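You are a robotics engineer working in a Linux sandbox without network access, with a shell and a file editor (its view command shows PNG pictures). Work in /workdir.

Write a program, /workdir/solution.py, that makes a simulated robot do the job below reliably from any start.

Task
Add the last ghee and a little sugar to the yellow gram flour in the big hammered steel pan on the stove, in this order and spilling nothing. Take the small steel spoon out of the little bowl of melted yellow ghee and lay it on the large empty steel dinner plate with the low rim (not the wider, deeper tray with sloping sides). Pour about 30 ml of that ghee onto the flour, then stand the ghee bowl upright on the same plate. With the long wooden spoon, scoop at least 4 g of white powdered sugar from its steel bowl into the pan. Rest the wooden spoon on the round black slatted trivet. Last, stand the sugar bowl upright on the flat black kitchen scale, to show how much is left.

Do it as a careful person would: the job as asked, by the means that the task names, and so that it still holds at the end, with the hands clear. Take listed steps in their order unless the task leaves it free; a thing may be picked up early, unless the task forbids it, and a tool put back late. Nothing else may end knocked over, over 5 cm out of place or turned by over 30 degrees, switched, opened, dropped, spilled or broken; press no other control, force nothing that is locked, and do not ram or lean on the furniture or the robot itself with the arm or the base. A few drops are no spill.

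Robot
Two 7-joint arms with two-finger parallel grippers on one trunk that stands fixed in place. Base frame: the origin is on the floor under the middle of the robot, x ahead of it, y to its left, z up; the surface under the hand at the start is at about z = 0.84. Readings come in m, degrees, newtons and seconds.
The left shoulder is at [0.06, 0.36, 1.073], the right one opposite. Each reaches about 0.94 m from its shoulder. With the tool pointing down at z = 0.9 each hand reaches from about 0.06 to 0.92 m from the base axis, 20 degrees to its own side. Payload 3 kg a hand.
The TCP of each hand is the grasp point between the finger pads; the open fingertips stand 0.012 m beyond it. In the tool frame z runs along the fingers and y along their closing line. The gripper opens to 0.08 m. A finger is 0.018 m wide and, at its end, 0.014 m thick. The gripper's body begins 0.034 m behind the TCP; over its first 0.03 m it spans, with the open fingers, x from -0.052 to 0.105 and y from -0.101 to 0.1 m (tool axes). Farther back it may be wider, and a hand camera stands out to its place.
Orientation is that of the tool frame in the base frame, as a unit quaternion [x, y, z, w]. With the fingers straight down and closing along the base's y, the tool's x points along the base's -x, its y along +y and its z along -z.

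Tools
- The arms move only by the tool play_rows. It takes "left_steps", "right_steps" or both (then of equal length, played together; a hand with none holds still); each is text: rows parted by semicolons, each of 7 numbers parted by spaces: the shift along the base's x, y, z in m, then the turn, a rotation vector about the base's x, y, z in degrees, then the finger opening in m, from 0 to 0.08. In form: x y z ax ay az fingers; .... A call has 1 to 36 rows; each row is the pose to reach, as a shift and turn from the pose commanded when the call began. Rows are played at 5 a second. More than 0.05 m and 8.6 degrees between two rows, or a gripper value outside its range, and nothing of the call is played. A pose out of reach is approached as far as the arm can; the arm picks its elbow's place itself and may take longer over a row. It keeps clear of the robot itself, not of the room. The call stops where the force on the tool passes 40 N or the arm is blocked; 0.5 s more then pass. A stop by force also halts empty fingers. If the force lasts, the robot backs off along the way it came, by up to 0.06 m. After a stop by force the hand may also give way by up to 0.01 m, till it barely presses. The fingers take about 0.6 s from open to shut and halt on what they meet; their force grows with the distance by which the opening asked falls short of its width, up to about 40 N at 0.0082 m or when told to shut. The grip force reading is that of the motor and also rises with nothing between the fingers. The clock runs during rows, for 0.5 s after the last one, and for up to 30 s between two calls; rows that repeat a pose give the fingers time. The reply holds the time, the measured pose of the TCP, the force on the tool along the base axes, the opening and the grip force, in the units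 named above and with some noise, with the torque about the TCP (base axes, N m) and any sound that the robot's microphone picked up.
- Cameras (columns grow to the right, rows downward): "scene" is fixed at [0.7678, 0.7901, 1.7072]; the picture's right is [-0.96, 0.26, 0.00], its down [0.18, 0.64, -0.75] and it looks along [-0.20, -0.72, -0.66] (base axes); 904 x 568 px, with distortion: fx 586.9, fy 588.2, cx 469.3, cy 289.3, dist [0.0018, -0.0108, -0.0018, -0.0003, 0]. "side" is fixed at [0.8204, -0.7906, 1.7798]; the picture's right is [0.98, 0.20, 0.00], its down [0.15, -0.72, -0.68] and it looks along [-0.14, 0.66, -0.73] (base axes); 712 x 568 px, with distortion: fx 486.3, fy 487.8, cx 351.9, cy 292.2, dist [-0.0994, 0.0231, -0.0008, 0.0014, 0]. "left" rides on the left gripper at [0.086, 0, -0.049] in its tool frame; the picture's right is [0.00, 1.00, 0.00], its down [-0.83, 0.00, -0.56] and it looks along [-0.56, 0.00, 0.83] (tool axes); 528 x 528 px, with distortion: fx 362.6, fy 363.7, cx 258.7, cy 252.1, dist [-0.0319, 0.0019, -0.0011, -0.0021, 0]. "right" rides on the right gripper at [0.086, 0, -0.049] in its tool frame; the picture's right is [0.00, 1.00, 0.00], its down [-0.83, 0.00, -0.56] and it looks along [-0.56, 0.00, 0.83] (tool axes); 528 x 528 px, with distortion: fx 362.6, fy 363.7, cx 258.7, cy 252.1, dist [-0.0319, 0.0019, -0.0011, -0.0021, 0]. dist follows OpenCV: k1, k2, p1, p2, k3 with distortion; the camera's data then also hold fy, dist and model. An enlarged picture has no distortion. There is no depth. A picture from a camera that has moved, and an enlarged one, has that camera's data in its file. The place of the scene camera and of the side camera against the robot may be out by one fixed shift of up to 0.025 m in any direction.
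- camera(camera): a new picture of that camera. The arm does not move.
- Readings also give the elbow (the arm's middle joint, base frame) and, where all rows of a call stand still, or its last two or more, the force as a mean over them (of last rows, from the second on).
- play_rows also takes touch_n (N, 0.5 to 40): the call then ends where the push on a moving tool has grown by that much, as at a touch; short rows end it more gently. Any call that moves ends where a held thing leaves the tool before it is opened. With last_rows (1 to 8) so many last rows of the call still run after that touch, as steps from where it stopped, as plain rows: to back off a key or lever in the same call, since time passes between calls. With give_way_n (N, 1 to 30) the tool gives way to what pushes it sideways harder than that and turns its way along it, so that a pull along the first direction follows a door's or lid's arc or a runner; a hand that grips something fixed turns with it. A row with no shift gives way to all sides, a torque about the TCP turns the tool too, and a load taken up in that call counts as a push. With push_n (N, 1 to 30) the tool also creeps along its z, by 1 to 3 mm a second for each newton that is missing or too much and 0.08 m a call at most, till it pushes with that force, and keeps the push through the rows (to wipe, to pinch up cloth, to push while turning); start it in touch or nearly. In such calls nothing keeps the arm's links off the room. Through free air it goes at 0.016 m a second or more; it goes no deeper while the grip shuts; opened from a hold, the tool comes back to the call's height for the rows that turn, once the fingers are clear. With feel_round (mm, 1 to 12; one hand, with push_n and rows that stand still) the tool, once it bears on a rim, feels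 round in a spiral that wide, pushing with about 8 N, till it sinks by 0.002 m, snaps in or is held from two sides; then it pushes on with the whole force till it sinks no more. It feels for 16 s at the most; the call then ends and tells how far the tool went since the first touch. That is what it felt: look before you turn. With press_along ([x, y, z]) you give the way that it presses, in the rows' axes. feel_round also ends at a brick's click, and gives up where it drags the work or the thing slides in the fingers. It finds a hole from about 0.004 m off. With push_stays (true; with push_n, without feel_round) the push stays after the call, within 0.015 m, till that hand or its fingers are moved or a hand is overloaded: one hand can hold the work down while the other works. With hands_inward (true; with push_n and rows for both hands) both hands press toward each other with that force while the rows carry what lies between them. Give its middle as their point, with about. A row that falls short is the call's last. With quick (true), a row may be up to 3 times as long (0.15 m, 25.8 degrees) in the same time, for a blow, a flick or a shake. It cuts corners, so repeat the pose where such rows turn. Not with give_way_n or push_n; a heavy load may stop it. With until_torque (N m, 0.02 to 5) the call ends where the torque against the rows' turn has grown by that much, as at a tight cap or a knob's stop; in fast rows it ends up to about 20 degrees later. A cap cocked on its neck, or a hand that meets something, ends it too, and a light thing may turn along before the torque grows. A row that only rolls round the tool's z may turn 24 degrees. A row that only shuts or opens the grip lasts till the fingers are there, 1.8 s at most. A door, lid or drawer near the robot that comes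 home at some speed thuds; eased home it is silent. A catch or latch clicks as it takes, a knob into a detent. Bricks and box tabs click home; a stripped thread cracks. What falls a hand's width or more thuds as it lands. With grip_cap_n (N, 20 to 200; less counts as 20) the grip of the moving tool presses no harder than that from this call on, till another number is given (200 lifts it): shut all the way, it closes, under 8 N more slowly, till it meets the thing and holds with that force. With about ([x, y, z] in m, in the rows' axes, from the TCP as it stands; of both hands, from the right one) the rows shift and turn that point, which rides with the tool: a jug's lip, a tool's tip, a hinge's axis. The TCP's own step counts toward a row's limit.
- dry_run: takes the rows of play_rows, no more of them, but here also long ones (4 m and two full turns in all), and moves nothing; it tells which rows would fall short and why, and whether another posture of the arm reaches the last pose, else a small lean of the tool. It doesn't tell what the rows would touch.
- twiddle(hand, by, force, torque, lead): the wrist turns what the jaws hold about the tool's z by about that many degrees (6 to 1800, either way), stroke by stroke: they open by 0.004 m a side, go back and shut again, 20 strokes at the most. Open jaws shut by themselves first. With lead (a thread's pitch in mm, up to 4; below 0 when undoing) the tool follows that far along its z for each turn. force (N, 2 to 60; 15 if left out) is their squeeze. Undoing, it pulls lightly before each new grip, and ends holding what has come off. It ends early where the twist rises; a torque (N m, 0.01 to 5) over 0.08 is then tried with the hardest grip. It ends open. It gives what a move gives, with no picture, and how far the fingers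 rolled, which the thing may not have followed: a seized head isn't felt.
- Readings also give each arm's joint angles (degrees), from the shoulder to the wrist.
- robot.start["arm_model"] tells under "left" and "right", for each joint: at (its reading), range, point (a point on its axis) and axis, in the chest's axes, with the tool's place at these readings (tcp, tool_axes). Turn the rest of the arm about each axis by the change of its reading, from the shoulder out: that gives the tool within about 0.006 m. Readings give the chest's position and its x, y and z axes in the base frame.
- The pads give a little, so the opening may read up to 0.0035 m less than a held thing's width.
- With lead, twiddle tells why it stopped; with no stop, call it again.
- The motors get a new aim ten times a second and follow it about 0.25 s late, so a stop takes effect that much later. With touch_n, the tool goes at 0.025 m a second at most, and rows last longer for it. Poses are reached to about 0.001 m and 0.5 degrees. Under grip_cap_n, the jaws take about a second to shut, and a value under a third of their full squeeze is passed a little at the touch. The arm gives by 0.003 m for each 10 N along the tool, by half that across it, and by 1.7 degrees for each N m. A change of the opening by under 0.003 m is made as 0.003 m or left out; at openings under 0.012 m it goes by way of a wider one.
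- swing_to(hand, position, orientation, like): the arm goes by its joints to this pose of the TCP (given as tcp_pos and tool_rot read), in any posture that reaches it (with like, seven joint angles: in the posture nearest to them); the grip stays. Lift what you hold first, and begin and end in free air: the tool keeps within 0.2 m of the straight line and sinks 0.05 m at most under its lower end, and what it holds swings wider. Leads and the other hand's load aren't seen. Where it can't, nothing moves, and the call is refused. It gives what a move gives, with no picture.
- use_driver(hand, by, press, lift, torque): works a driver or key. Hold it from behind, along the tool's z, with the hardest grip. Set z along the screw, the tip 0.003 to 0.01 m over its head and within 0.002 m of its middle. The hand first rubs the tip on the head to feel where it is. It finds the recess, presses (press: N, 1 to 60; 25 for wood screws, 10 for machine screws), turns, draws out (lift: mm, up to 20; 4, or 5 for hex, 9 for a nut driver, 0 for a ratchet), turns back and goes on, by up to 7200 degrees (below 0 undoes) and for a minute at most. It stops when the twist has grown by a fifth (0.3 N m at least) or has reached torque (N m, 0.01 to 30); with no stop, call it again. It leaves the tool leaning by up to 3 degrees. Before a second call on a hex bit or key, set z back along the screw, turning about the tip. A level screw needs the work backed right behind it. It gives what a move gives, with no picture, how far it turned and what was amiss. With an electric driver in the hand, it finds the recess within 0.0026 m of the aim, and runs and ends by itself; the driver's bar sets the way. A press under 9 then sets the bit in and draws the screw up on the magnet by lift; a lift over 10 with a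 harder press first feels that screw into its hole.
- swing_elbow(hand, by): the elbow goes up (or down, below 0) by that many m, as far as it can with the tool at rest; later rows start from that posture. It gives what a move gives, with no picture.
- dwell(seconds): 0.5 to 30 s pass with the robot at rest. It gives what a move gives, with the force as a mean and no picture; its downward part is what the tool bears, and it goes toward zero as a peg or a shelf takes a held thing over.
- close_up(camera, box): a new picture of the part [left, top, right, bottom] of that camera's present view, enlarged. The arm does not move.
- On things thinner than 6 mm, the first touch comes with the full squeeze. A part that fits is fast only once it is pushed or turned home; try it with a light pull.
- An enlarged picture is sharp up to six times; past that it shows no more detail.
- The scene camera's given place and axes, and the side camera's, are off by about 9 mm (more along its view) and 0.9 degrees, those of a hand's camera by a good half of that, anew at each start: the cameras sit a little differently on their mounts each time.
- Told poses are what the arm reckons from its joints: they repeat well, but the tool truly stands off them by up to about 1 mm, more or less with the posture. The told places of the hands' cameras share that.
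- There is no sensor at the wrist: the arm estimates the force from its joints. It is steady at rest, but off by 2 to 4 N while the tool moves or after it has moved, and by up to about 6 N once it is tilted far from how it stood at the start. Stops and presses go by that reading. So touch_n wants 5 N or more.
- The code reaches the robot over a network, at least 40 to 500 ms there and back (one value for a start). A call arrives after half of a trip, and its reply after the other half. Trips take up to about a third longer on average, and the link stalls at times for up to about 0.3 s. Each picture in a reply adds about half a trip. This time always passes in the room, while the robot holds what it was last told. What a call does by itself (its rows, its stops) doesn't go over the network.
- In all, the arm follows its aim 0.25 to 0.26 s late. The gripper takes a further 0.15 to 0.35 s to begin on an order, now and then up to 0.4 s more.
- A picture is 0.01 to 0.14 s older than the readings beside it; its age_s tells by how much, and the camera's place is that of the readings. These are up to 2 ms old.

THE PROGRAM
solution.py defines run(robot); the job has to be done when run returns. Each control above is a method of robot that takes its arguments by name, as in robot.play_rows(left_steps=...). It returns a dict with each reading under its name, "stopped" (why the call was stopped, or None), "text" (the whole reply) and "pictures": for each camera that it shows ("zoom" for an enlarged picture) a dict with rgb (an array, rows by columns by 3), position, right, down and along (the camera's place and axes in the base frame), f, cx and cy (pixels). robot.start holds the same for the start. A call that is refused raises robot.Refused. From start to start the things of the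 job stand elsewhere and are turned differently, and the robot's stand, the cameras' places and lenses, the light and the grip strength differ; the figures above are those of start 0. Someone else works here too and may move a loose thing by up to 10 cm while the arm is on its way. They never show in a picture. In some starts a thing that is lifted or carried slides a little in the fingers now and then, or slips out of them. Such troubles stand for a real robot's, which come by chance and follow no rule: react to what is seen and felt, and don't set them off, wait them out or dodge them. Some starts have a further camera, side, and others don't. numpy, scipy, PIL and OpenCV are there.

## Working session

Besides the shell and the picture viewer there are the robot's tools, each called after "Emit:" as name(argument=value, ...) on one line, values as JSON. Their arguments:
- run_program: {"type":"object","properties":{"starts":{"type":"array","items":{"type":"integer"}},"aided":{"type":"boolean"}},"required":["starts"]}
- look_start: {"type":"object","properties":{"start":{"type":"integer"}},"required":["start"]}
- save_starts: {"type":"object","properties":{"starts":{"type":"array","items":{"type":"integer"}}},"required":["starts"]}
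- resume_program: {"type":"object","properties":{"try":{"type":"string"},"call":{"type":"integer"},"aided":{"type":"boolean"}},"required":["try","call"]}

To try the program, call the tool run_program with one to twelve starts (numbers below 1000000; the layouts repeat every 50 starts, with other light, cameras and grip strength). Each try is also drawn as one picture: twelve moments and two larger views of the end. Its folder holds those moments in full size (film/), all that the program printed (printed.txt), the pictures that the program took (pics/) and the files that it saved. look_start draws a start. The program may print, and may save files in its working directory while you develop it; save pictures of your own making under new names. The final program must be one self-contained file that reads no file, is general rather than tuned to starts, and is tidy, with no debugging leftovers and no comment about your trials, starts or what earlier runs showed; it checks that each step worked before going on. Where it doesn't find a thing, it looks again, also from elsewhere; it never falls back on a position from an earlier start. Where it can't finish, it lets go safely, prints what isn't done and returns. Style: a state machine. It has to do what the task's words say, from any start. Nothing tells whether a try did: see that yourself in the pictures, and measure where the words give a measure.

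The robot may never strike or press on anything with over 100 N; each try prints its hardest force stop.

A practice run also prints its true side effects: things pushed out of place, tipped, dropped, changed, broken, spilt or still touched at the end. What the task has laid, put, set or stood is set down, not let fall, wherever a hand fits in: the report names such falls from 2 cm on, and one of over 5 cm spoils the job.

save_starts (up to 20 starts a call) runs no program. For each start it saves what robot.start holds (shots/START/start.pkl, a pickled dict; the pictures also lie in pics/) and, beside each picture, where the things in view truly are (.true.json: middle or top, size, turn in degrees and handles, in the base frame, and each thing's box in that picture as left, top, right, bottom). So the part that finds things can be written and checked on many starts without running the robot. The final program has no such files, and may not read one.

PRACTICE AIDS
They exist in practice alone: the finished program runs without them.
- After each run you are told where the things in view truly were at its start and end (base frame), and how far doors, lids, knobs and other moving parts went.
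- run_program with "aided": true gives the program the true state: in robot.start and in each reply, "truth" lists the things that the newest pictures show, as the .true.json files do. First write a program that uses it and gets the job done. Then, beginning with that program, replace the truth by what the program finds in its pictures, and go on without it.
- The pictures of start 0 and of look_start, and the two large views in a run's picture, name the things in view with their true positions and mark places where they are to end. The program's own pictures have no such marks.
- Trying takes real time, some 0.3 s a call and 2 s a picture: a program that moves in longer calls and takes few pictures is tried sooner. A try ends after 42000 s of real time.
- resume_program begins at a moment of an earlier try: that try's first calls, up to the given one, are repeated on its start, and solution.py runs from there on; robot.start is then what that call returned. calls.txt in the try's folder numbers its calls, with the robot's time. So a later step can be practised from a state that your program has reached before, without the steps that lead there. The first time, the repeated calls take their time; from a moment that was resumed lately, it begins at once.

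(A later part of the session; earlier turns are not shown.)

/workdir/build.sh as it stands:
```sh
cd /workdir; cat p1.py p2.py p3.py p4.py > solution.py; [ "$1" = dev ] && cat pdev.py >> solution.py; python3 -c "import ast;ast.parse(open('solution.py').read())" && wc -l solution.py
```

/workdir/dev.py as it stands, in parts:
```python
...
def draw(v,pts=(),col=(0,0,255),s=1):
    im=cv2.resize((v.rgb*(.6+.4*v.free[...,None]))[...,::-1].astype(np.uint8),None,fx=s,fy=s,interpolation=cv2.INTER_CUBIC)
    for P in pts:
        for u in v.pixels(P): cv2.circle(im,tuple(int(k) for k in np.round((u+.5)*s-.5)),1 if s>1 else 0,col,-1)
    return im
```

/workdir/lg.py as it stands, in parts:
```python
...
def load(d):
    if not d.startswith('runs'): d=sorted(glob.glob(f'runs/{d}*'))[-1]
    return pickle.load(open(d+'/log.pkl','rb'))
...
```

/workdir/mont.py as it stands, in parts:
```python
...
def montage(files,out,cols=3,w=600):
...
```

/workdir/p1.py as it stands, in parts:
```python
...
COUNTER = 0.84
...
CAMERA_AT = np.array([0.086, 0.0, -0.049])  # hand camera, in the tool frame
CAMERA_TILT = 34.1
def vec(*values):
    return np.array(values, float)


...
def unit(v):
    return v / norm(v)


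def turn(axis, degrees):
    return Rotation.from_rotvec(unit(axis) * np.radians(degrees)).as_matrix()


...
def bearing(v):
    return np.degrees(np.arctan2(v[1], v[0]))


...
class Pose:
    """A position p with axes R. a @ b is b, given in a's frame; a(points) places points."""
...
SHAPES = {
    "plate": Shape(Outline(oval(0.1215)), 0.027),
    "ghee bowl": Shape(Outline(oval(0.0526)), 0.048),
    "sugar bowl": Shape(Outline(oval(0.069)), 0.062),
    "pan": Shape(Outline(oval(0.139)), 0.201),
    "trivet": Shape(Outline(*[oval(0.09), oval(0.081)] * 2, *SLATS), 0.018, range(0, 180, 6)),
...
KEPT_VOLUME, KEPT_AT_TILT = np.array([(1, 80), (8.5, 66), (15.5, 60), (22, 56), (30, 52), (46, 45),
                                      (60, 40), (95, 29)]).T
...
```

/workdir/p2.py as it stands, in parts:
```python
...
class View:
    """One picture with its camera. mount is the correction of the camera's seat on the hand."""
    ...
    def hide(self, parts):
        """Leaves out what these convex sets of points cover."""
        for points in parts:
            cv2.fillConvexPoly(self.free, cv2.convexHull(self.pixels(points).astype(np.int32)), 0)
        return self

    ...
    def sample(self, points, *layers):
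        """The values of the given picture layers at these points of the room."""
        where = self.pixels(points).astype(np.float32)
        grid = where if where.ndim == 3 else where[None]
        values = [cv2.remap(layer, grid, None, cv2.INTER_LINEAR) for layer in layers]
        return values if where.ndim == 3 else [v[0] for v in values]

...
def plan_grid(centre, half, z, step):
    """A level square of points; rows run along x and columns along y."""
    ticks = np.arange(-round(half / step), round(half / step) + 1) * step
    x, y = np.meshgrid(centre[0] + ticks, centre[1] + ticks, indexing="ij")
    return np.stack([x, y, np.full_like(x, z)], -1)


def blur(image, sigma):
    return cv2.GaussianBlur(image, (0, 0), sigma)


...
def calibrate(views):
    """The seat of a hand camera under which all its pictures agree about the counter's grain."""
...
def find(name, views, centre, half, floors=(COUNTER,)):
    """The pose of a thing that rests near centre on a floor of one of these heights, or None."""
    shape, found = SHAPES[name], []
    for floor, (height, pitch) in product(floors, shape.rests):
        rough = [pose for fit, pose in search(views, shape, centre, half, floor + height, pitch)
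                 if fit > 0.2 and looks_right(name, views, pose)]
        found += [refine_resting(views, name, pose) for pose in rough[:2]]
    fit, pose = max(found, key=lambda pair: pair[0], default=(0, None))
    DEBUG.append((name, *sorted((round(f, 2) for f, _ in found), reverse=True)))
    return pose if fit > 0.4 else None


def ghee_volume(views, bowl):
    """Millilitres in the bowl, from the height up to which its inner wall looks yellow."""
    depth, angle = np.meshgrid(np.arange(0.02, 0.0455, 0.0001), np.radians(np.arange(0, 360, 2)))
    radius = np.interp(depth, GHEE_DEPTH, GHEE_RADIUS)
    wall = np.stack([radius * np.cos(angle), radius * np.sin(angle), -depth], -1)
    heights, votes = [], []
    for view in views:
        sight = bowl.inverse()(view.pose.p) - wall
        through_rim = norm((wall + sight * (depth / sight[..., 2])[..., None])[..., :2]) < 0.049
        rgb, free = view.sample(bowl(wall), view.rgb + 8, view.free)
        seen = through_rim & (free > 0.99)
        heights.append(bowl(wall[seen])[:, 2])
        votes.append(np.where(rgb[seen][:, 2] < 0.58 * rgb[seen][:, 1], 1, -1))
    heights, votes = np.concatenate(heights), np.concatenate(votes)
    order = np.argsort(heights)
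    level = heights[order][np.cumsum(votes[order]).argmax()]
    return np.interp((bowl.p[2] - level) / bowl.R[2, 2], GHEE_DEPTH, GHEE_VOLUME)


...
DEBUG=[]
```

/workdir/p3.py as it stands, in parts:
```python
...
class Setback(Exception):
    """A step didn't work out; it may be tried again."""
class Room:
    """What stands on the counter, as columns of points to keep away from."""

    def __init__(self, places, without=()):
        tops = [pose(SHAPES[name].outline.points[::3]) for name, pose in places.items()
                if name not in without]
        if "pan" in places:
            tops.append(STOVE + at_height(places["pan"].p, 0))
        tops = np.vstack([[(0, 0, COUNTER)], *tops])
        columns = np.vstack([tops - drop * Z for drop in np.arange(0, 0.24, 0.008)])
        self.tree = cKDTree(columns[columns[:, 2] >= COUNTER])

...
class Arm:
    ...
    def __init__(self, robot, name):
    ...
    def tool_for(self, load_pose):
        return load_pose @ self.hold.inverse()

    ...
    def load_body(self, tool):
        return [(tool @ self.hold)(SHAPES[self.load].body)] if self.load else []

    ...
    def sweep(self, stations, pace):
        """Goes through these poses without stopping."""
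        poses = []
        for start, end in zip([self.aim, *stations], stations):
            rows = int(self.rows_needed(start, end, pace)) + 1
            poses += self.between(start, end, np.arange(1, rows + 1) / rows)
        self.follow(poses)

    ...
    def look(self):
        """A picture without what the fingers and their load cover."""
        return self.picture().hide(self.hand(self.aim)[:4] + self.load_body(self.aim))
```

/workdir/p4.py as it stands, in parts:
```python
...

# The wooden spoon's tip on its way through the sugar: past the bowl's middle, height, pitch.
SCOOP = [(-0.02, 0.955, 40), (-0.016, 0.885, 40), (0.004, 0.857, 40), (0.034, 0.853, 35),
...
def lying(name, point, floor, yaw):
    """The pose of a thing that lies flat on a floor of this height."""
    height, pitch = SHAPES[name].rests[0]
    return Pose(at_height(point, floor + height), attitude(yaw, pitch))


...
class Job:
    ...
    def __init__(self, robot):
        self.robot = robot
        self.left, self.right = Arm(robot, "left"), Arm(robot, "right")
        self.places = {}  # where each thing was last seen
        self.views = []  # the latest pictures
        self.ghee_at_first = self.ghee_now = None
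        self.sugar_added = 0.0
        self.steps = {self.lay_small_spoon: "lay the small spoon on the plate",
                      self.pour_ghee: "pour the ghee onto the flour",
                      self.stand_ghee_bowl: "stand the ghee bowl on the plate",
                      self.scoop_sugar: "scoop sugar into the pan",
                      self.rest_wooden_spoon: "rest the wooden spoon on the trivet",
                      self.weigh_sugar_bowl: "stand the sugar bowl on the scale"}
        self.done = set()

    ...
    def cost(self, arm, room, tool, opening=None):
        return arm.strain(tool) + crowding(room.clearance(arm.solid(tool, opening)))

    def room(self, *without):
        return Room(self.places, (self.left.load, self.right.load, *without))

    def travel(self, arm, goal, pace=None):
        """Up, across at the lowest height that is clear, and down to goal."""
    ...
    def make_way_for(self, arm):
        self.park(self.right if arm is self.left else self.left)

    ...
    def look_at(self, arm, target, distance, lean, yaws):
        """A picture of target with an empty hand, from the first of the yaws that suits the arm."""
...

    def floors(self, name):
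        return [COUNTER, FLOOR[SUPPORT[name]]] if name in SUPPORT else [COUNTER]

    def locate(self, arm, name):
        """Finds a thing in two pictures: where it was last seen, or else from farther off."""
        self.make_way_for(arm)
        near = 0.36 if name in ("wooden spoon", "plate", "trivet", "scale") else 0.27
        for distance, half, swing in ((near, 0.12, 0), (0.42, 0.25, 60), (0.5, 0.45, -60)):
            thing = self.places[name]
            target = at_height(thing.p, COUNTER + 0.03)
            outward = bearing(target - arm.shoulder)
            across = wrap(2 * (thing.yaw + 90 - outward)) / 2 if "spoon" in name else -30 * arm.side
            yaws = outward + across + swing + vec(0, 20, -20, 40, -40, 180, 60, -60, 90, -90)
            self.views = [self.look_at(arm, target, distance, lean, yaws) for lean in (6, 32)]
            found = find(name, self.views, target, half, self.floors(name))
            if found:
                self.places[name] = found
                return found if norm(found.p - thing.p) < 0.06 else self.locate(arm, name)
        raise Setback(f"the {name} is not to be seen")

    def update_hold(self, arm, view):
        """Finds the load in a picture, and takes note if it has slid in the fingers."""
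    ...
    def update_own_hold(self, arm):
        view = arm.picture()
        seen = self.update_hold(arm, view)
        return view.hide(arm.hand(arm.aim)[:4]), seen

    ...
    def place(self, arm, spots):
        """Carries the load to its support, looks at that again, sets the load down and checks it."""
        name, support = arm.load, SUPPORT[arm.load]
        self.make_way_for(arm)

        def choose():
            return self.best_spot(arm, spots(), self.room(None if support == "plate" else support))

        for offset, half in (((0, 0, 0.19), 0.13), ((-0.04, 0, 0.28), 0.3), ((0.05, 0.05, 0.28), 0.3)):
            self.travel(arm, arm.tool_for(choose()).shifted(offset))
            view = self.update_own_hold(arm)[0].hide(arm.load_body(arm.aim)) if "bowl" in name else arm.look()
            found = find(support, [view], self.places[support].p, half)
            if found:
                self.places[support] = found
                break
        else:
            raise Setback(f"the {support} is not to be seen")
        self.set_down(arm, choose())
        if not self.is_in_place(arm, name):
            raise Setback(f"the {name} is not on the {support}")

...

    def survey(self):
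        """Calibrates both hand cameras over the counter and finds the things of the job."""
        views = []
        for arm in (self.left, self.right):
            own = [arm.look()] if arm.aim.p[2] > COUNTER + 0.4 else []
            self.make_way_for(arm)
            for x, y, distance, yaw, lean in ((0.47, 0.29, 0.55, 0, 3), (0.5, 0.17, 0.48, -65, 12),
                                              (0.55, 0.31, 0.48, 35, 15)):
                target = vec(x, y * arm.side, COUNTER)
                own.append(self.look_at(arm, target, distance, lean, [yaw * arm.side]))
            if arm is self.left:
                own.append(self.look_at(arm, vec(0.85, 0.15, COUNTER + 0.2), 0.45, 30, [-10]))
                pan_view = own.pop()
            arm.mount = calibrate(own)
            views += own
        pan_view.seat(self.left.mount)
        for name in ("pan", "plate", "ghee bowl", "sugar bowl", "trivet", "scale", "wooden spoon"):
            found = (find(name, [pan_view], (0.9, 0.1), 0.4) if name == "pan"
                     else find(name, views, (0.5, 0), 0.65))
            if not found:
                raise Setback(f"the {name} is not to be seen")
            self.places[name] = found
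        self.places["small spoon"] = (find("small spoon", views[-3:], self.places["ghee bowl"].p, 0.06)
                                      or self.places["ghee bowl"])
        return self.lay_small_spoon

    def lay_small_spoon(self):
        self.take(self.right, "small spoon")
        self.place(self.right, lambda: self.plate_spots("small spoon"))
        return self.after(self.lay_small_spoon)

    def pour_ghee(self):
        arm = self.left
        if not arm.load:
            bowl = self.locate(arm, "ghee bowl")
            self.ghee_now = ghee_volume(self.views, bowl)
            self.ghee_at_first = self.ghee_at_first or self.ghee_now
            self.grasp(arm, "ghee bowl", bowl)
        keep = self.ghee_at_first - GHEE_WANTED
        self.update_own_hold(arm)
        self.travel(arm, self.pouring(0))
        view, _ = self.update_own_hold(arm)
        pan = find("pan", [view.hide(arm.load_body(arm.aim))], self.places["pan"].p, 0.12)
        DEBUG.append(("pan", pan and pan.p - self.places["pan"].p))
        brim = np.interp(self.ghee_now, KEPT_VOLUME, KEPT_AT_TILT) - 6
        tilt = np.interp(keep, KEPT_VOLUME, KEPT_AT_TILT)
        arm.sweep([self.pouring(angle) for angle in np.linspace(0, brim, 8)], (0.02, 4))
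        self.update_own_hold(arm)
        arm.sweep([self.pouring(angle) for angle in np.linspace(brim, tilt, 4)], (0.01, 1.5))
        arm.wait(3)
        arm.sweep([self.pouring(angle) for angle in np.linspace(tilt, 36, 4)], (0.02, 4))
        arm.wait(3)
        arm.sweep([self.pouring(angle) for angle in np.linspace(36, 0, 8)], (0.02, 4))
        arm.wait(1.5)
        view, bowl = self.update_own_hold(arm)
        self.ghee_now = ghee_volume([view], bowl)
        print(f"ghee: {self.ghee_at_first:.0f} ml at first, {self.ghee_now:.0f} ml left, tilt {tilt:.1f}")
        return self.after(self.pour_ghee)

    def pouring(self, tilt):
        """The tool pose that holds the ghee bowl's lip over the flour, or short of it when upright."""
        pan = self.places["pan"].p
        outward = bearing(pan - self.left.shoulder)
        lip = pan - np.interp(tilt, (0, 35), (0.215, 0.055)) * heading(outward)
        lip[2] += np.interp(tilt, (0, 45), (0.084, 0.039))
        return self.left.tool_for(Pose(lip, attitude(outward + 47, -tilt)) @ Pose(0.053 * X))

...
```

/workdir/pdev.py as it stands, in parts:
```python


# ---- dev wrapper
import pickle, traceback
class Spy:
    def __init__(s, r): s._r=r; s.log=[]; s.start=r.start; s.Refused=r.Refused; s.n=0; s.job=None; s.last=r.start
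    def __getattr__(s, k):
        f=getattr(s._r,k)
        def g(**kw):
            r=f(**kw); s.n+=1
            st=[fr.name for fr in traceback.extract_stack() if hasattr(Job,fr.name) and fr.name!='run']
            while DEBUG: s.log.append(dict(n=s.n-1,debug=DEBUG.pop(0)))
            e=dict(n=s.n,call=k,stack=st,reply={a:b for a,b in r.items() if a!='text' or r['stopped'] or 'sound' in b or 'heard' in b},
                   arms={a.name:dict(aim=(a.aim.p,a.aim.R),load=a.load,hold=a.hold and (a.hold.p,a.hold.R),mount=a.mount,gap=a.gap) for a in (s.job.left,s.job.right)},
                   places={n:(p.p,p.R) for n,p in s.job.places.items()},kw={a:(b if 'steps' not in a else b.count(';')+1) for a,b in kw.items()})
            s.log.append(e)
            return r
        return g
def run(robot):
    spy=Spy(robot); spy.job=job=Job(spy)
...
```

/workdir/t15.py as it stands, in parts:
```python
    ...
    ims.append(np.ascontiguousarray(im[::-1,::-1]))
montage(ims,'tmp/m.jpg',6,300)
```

```bash
cd /workdir && python3 - <<'E'
s=open('p4.py').read()
a=s.index('    def survey(self):'); b=s.index('    def lay_small_spoon(self):')
s=s[:a]+'''    def survey(self):
        """Calibrates both hand cameras over the counter and finds the things of the job."""
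        views = []
        for arm in (self.left, self.right):
            own = [arm.look()] if arm.aim.p[2] > COUNTER + 0.4 else []
            self.make_way_for(arm)
            for x, y, distance, yaw, lean in OVERVIEW:
                target = vec(x, y * arm.side, COUNTER)
                own.append(self.look_at(arm, target, distance, lean, [yaw * arm.side]))
            arm.mount = calibrate(own)
            views += own
            if arm is self.left:
                stove = self.look_at(arm, vec(0.88, 0.13, COUNTER + 0.18), 0.45, 48, [-10])
                self.places["pan"] = find("pan", [stove], (0.9, 0.1), 0.4) or self.hunt("pan")
        for name in ("plate", "ghee bowl", "sugar bowl", "trivet", "scale", "wooden spoon"):
            self.places[name] = find(name, views, (0.5, 0), 0.65) or self.hunt(name)
        bowl = self.places["ghee bowl"]
        self.places["small spoon"] = find("small spoon", own, bowl.p, 0.06) or bowl
        plate, pan = self.places["plate"].p, self.places["pan"].p
        bright = bright_spots(own, self.places["trivet"].p, 0.3)
        self.clutter = bright[(bright[:, 0] > plate[0]) & (bright[:, 0] < pan[0] - 0.2)
                              & (bright[:, 1] < plate[1] - 0.2)] + 0.01 * Z
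        return self.lay_small_spoon

'''+s[b:]
s=s.replace('''        raise Setback(f"the {name} is not to be seen")

    def update_hold''','''        self.places[name] = self.hunt(name)
        return self.locate(arm, name)

    def hunt(self, name):
        """Looks for a thing all over the counter, with whichever hand is empty."""
        for y, x in product((0.3, 0, -0.3), (0.45, 0.7)):
            arm = min(self.left, self.right, key=lambda arm: (bool(arm.load), -y * arm.side))
            self.make_way_for(arm)
            target = vec(x, y, COUNTER)
            yaws = bearing(target - arm.shoulder) + vec(0, 30, -30)
            views = [self.look_at(arm, target, 0.46, lean, yaws) for lean in (20, 40)]
            found = find(name, views, target, 0.35, self.floors(name))
            if found:
                return found
        raise Setback(f"the {name} is not to be seen")

    def update_hold''')
s=s.replace('''        self.views = []  # the latest pictures
''','''        self.clutter = np.zeros((0, 3))  # points on other things that lie about
        self.views = []  # the latest pictures
''')
s=s.replace("Room(self.places, (self.left.load","Room(self.places, self.clutter, (self.left.load")
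s=s.replace('''# The wooden spoon's tip on its way''','''# First views of the left hand (mirrored for the right): x and y looked at, distance, yaw, lean.
OVERVIEW = [(0.47, 0.29, 0.55, 0, 3), (0.5, 0.17, 0.48, -65, 12), (0.55, 0.31, 0.48, 35, 15)]
# The wooden spoon's tip on its way''')
open('p4.py','w').write(s)
s=open('p3.py').read()
s=s.replace("def __init__(self, places, without=()):","def __init__(self, places, clutter, without):").replace("[(0, 0, COUNTER)], *tops]","[(0, 0, COUNTER)], clutter, *tops]")
open('p3.py','w').write(s)
s=open('p2.py').read()
s=s.replace('''def ghee_volume(''','''def bright_spots(views, centre, half):
    """Points around centre where something much brighter than the counter lies in every view."""
    grid = plan_grid(centre, half, COUNTER + 0.012, 0.004)
    darkest = np.full(grid.shape[:2], np.inf)
    for view in views:
        grey, free = view.sample(grid, blur(view.grey, 1), view.free)
        darkest = np.where(free > 0.99, np.minimum(darkest, grey), darkest)
    seen = np.isfinite(darkest)
    return grid[seen & (darkest > np.median(darkest[seen]) + 0.75)]


def ghee_volume(''')
s=s.replace("return pose if fit > 0.4 else None",'return pose if fit > (0.9 if "spoon" in name else 0.4) else None')
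open('p2.py','w').write(s)
E
sh build.sh dev
```

```text
1211 solution.py
```

Emit:
run_program(starts=[0])

```text
start 0: the program ran to its end; ended at 671 s after 313 calls; force stops 0; side effects: none; picture: runs/012_start0/film.png
truly, at the start (base frame, m): steel ghee spoon middle [0.611, -0.071, 0.875], turned -140.0 degrees; steel dinner plate middle [0.43, -0.12, 0.854], turned -90.0 degrees; steel ghee bowl middle [0.638, -0.054, 0.864], turned -90.0 degrees; hammered steel kadhai pan middle [0.95, 0.15, 1.001], turned -90.0 degrees; wooden spoon middle [0.447, 0.092, 0.859], turned -90.0 degrees; steel sugar bowl middle [0.585, 0.203, 0.871], turned 165.0 degrees; trivet middle [0.45, -0.418, 0.849], turned 109.0 degrees; kitchen scale pan top [0.438, 0.39, 0.858], turned -90.0 degrees
truly, at the end (base frame, m): steel ghee spoon middle [0.485, -0.135, 0.846], turned -105.0 degrees; steel dinner plate middle [0.43, -0.12, 0.854], turned -90.0 degrees; steel ghee bowl middle [0.386, -0.141, 0.868], turned -88.0 degrees; hammered steel kadhai pan middle [0.95, 0.15, 1.001], turned -90.0 degrees; wooden spoon middle [0.441, -0.435, 0.861], turned -120.0 degrees; steel sugar bowl middle [0.479, 0.397, 0.889], turned -176.0 degrees; trivet middle [0.45, -0.418, 0.849], turned 109.0 degrees; kitchen scale pan top [0.438, 0.39, 0.858], turned -90.0 degrees; tall steel besan tin lid middle [0.7, -0.65, 0.965], turned -90.0 degrees; steel raisin bowl middle [0.61, 0.605, 0.86], turned -90.0 degrees; kitchen scale middle [0.42, 0.39, 0.849], turned -90.0 degrees; steel cashew bowl middle [0.62, 0.495, 0.86], turned -90.0 degrees; lighter plunger middle [0.632, -0.606, 0.85], slid to -0.0 (shut 0.0, open 0.014); steel gas lighter middle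 [0.632, -0.526, 0.849], turned -90.0 degrees; tall steel besan tin middle [0.7, -0.65, 0.905], turned -90.0 degrees; short steel ghee tin lid middle [0.66, -0.8, 0.92], turned -90.0 degrees
truly, parts that move: lighter plunger slides from 0 (shut) to 14 (open) mm: -0 at the start, -0 to -0 on the way, -0 at the end; kitchen scale tare button slides from 0 (shut) to 2 (open) mm: -0 at the start, -0 to -0 on the way, -0 at the end; right gas knob turns from 0 (shut) to 180 (open) degrees: -0 at the start, -0 to -0 on the way, -0 at the end; middle gas knob turns from 0 (shut) to 180 (open) degrees: -0 at the start, -0 to -0 on the way, -0 at the end; left gas knob turns from 0 (shut) to 180 (open) degrees: -0 at the start, -0 to -0 on the way, -0 at the end; top drawer slides from 0 (shut) to 475 (open) mm: 0 at the start, 0 to 0 on the way, 0 at the end; second drawer slides from 0 (shut) to 475 (open) mm: 0 at the start, 0 to 0 on the way, 0 at the end
ghee: 57 ml at first, 28 ml left, tilt 53.7
poured about 34 ml of ghee, 23 ml left
cover 0.3760262725779967
added about 3 g of sugar 0.36288998357963875 0.22660098522167488
cover 0.3021346469622332
added about 7 g of sugar 0.21510673234811165 0.019704433497536946
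weigh_sugar_bowl: the sugar bowl is not on the scale
weigh_sugar_bowl: the sugar bowl is not on the scale
weigh_sugar_bowl: the sugar bowl is not on the scale
weigh_sugar_bowl: the sugar bowl is not on the scale
weigh_sugar_bowl: the sugar bowl is not on the scale
weigh_sugar_bowl: the sugar bowl is not on the scale
Not done: stand the sugar bowl on the scale
```

View /workdir/runs/012_start0/film.png

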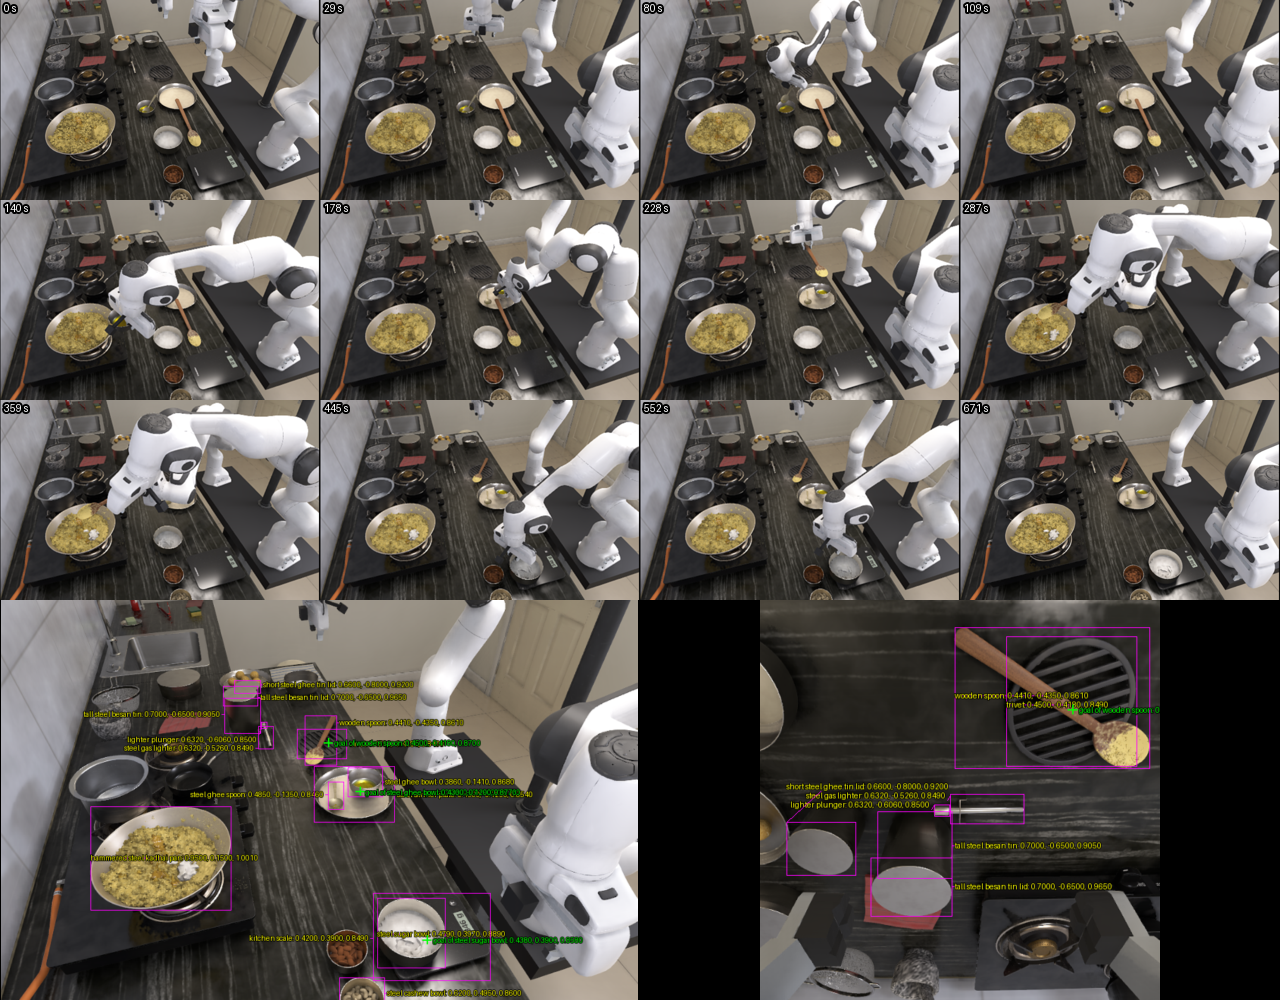

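```bash
cd /workdir && python3 lg.py 012 0 999 d | cut -c1-220
```

```text
   D 10 ['pan', 1.52]
   D 17 ['plate', 1.11, 0.13]
   D 17 ['ghee bowl', 1.23]
   D 17 ['sugar bowl', 1.36]
   D 17 ['trivet', 1.12, 0.6]
   D 17 ['scale', 1.16, 0.62]
   D 17 ['wooden spoon', 1.53, 1.5]
   D 17 ['small spoon', 1.29, 0.68, 0.56, 0.54]
   D 21 ['small spoon', 1.49, 1.49, 0.61, 0.61, 0.61, 0.6, 0.51, 0.51]
   D 24 ['still', 'small spoon', 1.539]
   D 31 ['plate', 0.92, 0.41]
34 play_rows lay_small_spoon/place/set_down [('right_steps', 10), ('touch_n', 6)] t=90.6 p=[0.4713, -0.1873, 0.8562] F=[0.0, -0.5, -0.2] gap=0.0122 j=[20, 7, 3, 148, 1, 24, -53] STOP stopped in row 9 (right hand): the fo
   D 34 ['down', 'small spoon', 0.011]
   D 41 ['small spoon', 1.32, 1.31, 0.85, 0.83, 0.48, 0.48, 0.45, 0.34]
   D 41 ['plate', 0.9, 0.15]
   D 46 ['ghee bowl', 1.52, 1.43]
   D 49 ['still', 'ghee bowl', 2.003]
   D 54 ['hold', 'ghee bowl', 1.35, [-0.6653, 1.0769, 0.9943], -1.196]
   D 57 ['hold', 'ghee bowl', 1.155, [-0.3879, 0.753, 0.3724], -0.256]
   D 57 ['pan']
   D 57 ['pan', None]
   D 59 ['hold', 'ghee bowl', 1.156, [-0.7719, 2.032, 2.5288], -1.668]
   D 66 ['hold', 'ghee bowl', 1.164, [-0.4415, 0.5101, 0.5563], 0.036]
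   D 69 ['hold', 'ghee bowl', 1.421, [-0.2219, 1.3574, 0.9852], -1.025]
   D 69 ['plate', 1.09, 0.65]
72 play_rows stand_ghee_bowl/place/set_down [('left_steps', 10), ('touch_n', 6)] t=178.2 p=[0.3744, -0.0939, 0.8794] F=[0.5, 0.2, 1.0] gap=0.0031 j=[16, 19, 36, 135, -17, 18, -100] STOP stopped in row 10 (left hand): the
   D 72 ['down', 'ghee bowl', 0.008]
   D 79 ['ghee bowl', 1.51, 1.27, 0.41, 0.37]
   D 79 ['plate', 1.13, 0.26]
   D 84 ['wooden spoon', 1.62, 1.61, 1.61, 1.61, 1.01, 0.84, 0.81]
   D 87 ['still', 'wooden spoon', 1.328]
   D 98 ['sugar bowl', 1.22, 0.53, 0.21]
   D 98 ['scoop', 47.116, 0.0]
   D 103 ['hold', 'wooden spoon', 1.189, [-0.3385, 0.6649, -0.4166], -0.385]
   D 103 ['sugar bowl', 1.42, 0.61]
   D 107 ['hold', 'wooden spoon', 1.045, [2.7374, 1.0446, 4.2463], -4.227]
   D 113 ['hold', 'wooden spoon', 0.795, [-0.5831, 0.1171, -4.2362], 3.724]
   D 118 ['hold', 'wooden spoon', 0.858, [1.1202, 0.3782, 1.8721], -1.242]
   D 124 ['sugar bowl', 1.2, 0.52]
   D 124 ['scoop', 47.103, 0.0]
   D 129 ['hold', 'wooden spoon', 1.172, [-2.9644, -1.1743, -3.3369], 1.984]
   D 129 ['sugar bowl', 1.44, 0.56]
   D 133 ['hold', 'wooden spoon', 0.93, [2.9526, 0.9509, 4.3786], -3.915]
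   D 139 ['hold', 'wooden spoon', 0.912, [-2.7739, -0.105, -1.9394], 3.23]
   D 144 ['hold', 'wooden spoon', 0.936, [-1.9065, -0.6176, -1.3515], 0.788]
   D 150 ['trivet', 1.21, 0.52]
154 play_rows rest_wooden_spoon/place/set_down [('right_steps', 10), ('touch_n', 6)] t=389.7 p=[0.3711, -0.5543, 0.8608] F=[0.4, 0.6, -1.6] gap=0.0224 j=[-17, 0, -20, 155, 34, 39, -125] STOP stopped in row 10 (right hand
   D 154 ['down', 'wooden spoon', 0.006]
   D 161 ['wooden spoon', 1.59, 1.59, 1.58, 1.58, 0.8, 0.75]
   D 161 ['trivet', 1.09, 0.5]
   D 166 ['sugar bowl', 1.19, 0.51]
   D 169 ['still', 'sugar bowl', 1.817]
   D 174 ['hold', 'sugar bowl', 0.702, [-0.1632, -0.4992, -1.2934], 0.418]
   D 177 ['hold', 'sugar bowl', 0.76, [-0.1835, -0.6624, -2.4874], 0.035]
   D 177 ['scale', 0.57, 0.46]
180 play_rows weigh_sugar_bowl/place/set_down [('left_steps', 10), ('touch_n', 6)] t=443.0 p=[0.5087, 0.3412, 0.9094] F=[-0.2, 0.3, -1.1] gap=0.0031 j=[-2, 0, 5, 145, -7, 38, -142] STOP stopped in row 10 (left hand): the
   D 180 ['down', 'sugar bowl', 0.008]
   D 187 ['sugar bowl', 1.1, 0.64]
   D 187 ['scale', 0.88, 0.49]
   D 191 ['sugar bowl', 1.16, 0.65]
   D 194 ['still', 'sugar bowl', 1.798]
   D 199 ['hold', 'sugar bowl', 0.573, [-0.1218, -0.2179, -0.1062], 1.146]
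   D 202 ['hold', 'sugar bowl', 0.553, [-0.0774, -0.5719, 0.4461], 1.397]
   D 202 ['scale', 0.58, 0.3]
205 play_rows weigh_sugar_bowl/place/set_down [('left_steps', 10), ('touch_n', 6)] t=485.5 p=[0.511, 0.3406, 0.9083] F=[0.2, -0.4, -2.2] gap=0.0031 j=[5, 1, -2, 144, -7, 38, -141] STOP stopped in row 10 (left hand): the 
   D 205 ['down', 'sugar bowl', 0.007]
   D 212 ['sugar bowl', 1.21, 0.65, 0.23]
   D 212 ['scale', 0.89, 0.51]
   D 216 ['sugar bowl', 1.13, 0.65, 0.24]
   D 219 ['still', 'sugar bowl', 1.81]
   D 224 ['hold', 'sugar bowl', 0.59, [-0.2733, -0.2846, -1.7866], 0.854]
   D 227 ['hold', 'sugar bowl', 0.6, [-0.3634, -0.7138, -1.15], 1.417]
   D 227 ['scale', 0.57, 0.33]
230 play_rows weigh_sugar_bowl/place/set_down [('left_steps', 10), ('touch_n', 6)] t=528.0 p=[0.5108, 0.3403, 0.9088] F=[1.5, -0.1, -2.7] gap=0.0031 j=[14, 1, -10, 144, -7, 38, -141] STOP stopped in row 10 (left hand): t
   D 230 ['down', 'sugar bowl', 0.008]
   D 237 ['sugar bowl', 1.17, 0.66]
   D 237 ['scale', 0.91, 0.48]
   D 241 ['sugar bowl', 1.19, 0.66, 0.23]
   D 244 ['still', 'sugar bowl', 1.782]
   D 249 ['hold', 'sugar bowl', 0.602, [-0.5287, -0.6147, -1.6455], 1.473]
   D 252 ['hold', 'sugar bowl', 0.565, [-0.1565, -0.6724, -0.8959], 1.286]
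   D 252 ['scale', 0.56, 0.4]
255 play_rows weigh_sugar_bowl/place/set_down [('left_steps', 10), ('touch_n', 6)] t=570.5 p=[0.5108, 0.3402, 0.9087] F=[0.2, 0.9, -2.5] gap=0.0031 j=[21, 1, -17, 144, -6, 38, -142] STOP stopped in row 10 (left hand): th
   D 255 ['down', 'sugar bowl', 0.008]
   D 262 ['sugar bowl', 1.15, 0.66]
   D 262 ['scale', 0.92, 0.49]
   D 266 ['sugar bowl', 1.17, 0.66, 0.22]
   D 269 ['still', 'sugar bowl', 1.8]
   D 274 ['hold', 'sugar bowl', 0.598, [-0.108, -0.0999, -0.339], 1.413]
   D 277 ['hold', 'sugar bowl', 0.574, [-0.7098, -0.5872, -1.3106], 1.286]
   D 277 ['scale', 0.54, 0.4]
280 play_rows weigh_sugar_bowl/place/set_down [('left_steps', 10), ('touch_n', 6)] t=612.6 p=[0.511, 0.3407, 0.9086] F=[-0.2, -0.4, -2.8] gap=0.0031 j=[30, 1, -26, 144, -6, 38, -142] STOP stopped in row 10 (left hand): t
   D 280 ['down', 'sugar bowl', 0.008]
   D 287 ['sugar bowl', 1.16, 0.68]
   D 287 ['scale', 0.9, 0.48]
   D 291 ['sugar bowl', 1.15, 0.66]
   D 294 ['still', 'sugar bowl', 1.79]
   D 299 ['hold', 'sugar bowl', 0.576, [-0.2462, -0.9932, 0.6015], 2.274]
   D 302 ['hold', 'sugar bowl', 0.605, [-0.4357, 1.2217, -7.2388], -3.108]
   D 302 ['scale', 0.55]
305 play_rows weigh_sugar_bowl/place/set_down [('left_steps', 10), ('touch_n', 6)] t=655.3 p=[0.5127, 0.3387, 0.9098] F=[0.0, 0.5, -2.6] gap=0.0031 j=[41, 2, -37, 142, -3, 41, -144] STOP stopped in row 10 (left hand): th
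   D 305 ['down', 'sugar bowl', 0.002]
   D 312 ['sugar bowl', 1.18, 0.64]
   D 312 ['scale', 0.92, 0.46]
```

```bash
cd /workdir && cat >> lg.py <<'E'
def P(t): return Pose(*t)
def shot(log,n,names=(),s=1,hide=False):
    """picture of call n with the outlines believed just after it"""
    es=[e for e in log if 'call' in e]; k=[i for i,e in enumerate(es) if e['n']==n][0]; e=es[k]; nx=es[min(k+1,len(es)-1)]
    h=e['kw']['camera']; v=View(e['reply']['pictures'].get(h) or e['reply']['pictures']['zoom'],nx['arms'][h]['mount'])
    pts=[P(nx['places'][m])(SHAPES[m].outline.points[::2]) for m in nx['places'] if m in names]
    for a in nx['arms'].values():
        if a['load'] in names or (a['load'] and 'load' in names): pts.append((P(e['arms']['left' if a is nx['arms']['left'] else 'right']['aim'])@P(a['hold']))(SHAPES[a['load']].outline.points[::2]))
    im=draw(v,pts,s=s); cv2.putText(im,f"{n} {'/'.join(e['stack'][:2])}",(4,14),0,.5,(0,255,255),1)
    return im
def cams(log): return [e['n'] for e in log if e.get('call') in('camera','close_up')]
E
cat > v.py <<'E'
# v.py RUN cols w names n n n ...
from lg import *
log=load(sys.argv[1]); ns=[int(x) for x in sys.argv[5:]] or cams(log)
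montage([shot(log,n,sys.argv[4].replace('_',' ').split(',')) for n in ns],'tmp/m.jpg',int(sys.argv[2]),int(sys.argv[3]))
E
python3 v.py 012 4 450 scale,plate,trivet,load 31 57 59 66 69 103 107 113 118 133 139 144 150 174 177 187
```

```text
(no output)
```

View /workdir/tmp/m.jpg

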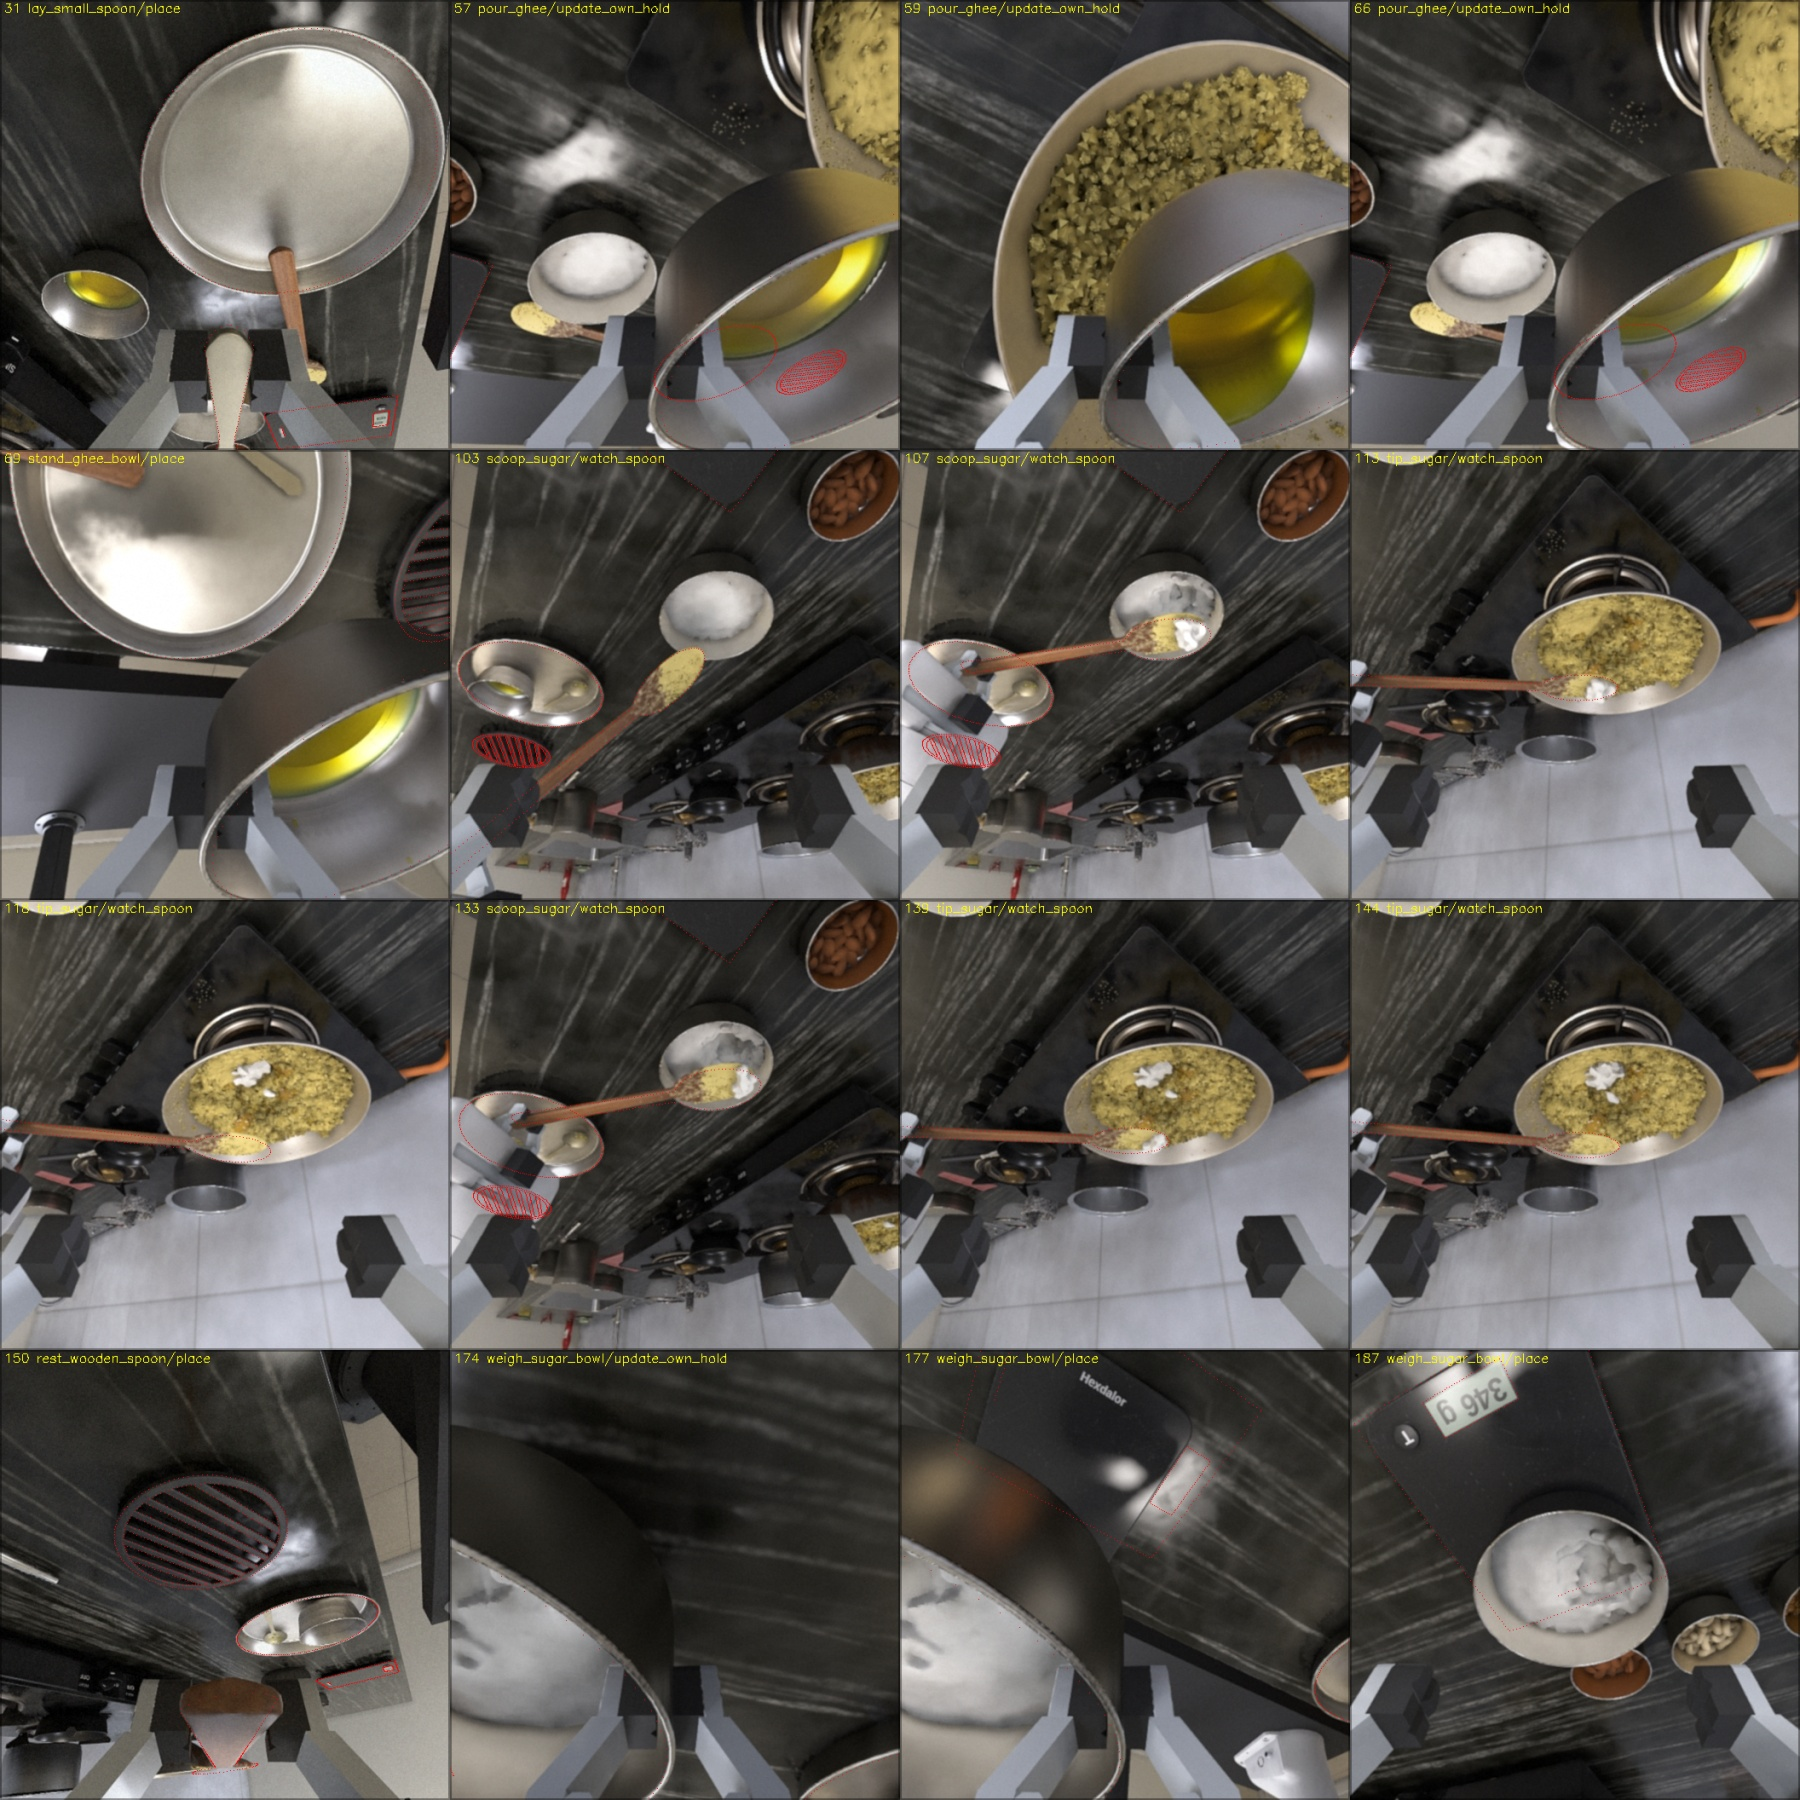

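```bash
cd /workdir && python3 - <<'E'
s=open('p4.py').read()
a=s.index('        for offset, half in (((0, 0, 0.19)'); b=s.index('            if found:\n                self.places[support] = found')
s=s[:a]+'''        yaw = choose().yaw
        for distance, half, swing in ((0.36, 0.13, 0), (0.45, 0.3, 50), (0.45, 0.3, -50)):
            view = self.look_past_load(arm, self.places[support].p, distance, yaw + swing)
            found = find(support, [view], self.places[support].p, half)
'''+s[b:]
s=s.replace('''    def floors(self, name):''','''    def look_past_load(self, arm, target, distance, yaw):
        """A picture of target in the part of the view that the load, kept level, leaves free."""
        aside = -0.33 * np.sign(arm.hold.p[1]) if "bowl" in arm.load else 0
        seen_at = CAMERA_AT + distance * turn(Y, -CAMERA_TILT) @ unit(vec(0.25, aside, 1))
        room, tools = self.room(), {}
        for swing in range(-90, 91, 15):
            axes = arm.tool_for(lying(arm.load, target, 0, yaw + swing)).R
            tool = Pose(target - axes @ seen_at, axes)
            tools[tool] = self.cost(arm, room, tool) + abs(swing) / 200
        self.travel(arm, min(tools, key=tools.get))
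        if "bowl" in arm.load:
            return self.update_own_hold(arm)[0].hide(arm.load_body(arm.aim))
        return arm.look()

    def floors(self, name):''')
s=s.replace('''        self.travel(arm, self.pouring(0))
        view, _ = self.update_own_hold(arm)
        pan = find("pan", [view.hide(arm.load_body(arm.aim))], self.places["pan"].p, 0.12)
        DEBUG.append(("pan", pan and pan.p - self.places["pan"].p))
        brim = np.interp(self.ghee_now, KEPT_VOLUME, KEPT_AT_TILT) - 6
''','''        self.travel(arm, self.pouring(0))
        brim = np.interp(self.ghee_now, KEPT_VOLUME, KEPT_AT_TILT) - 6
''')
s=s.replace('''        self.update_own_hold(arm)
        arm.sweep([self.pouring(angle) for angle in np.linspace(brim, tilt, 4)]''','''        view, _ = self.update_own_hold(arm)
        pan = find("pan", [view.hide(arm.load_body(arm.aim))], self.places["pan"].p, 0.12)
        DEBUG.append(("pan", pan and pan.p - self.places["pan"].p))
        arm.sweep([self.pouring(angle) for angle in np.linspace(brim, tilt, 4)]''')
open('p4.py','w').write(s)
E
sh build.sh dev
```

```text
1224 solution.py
```

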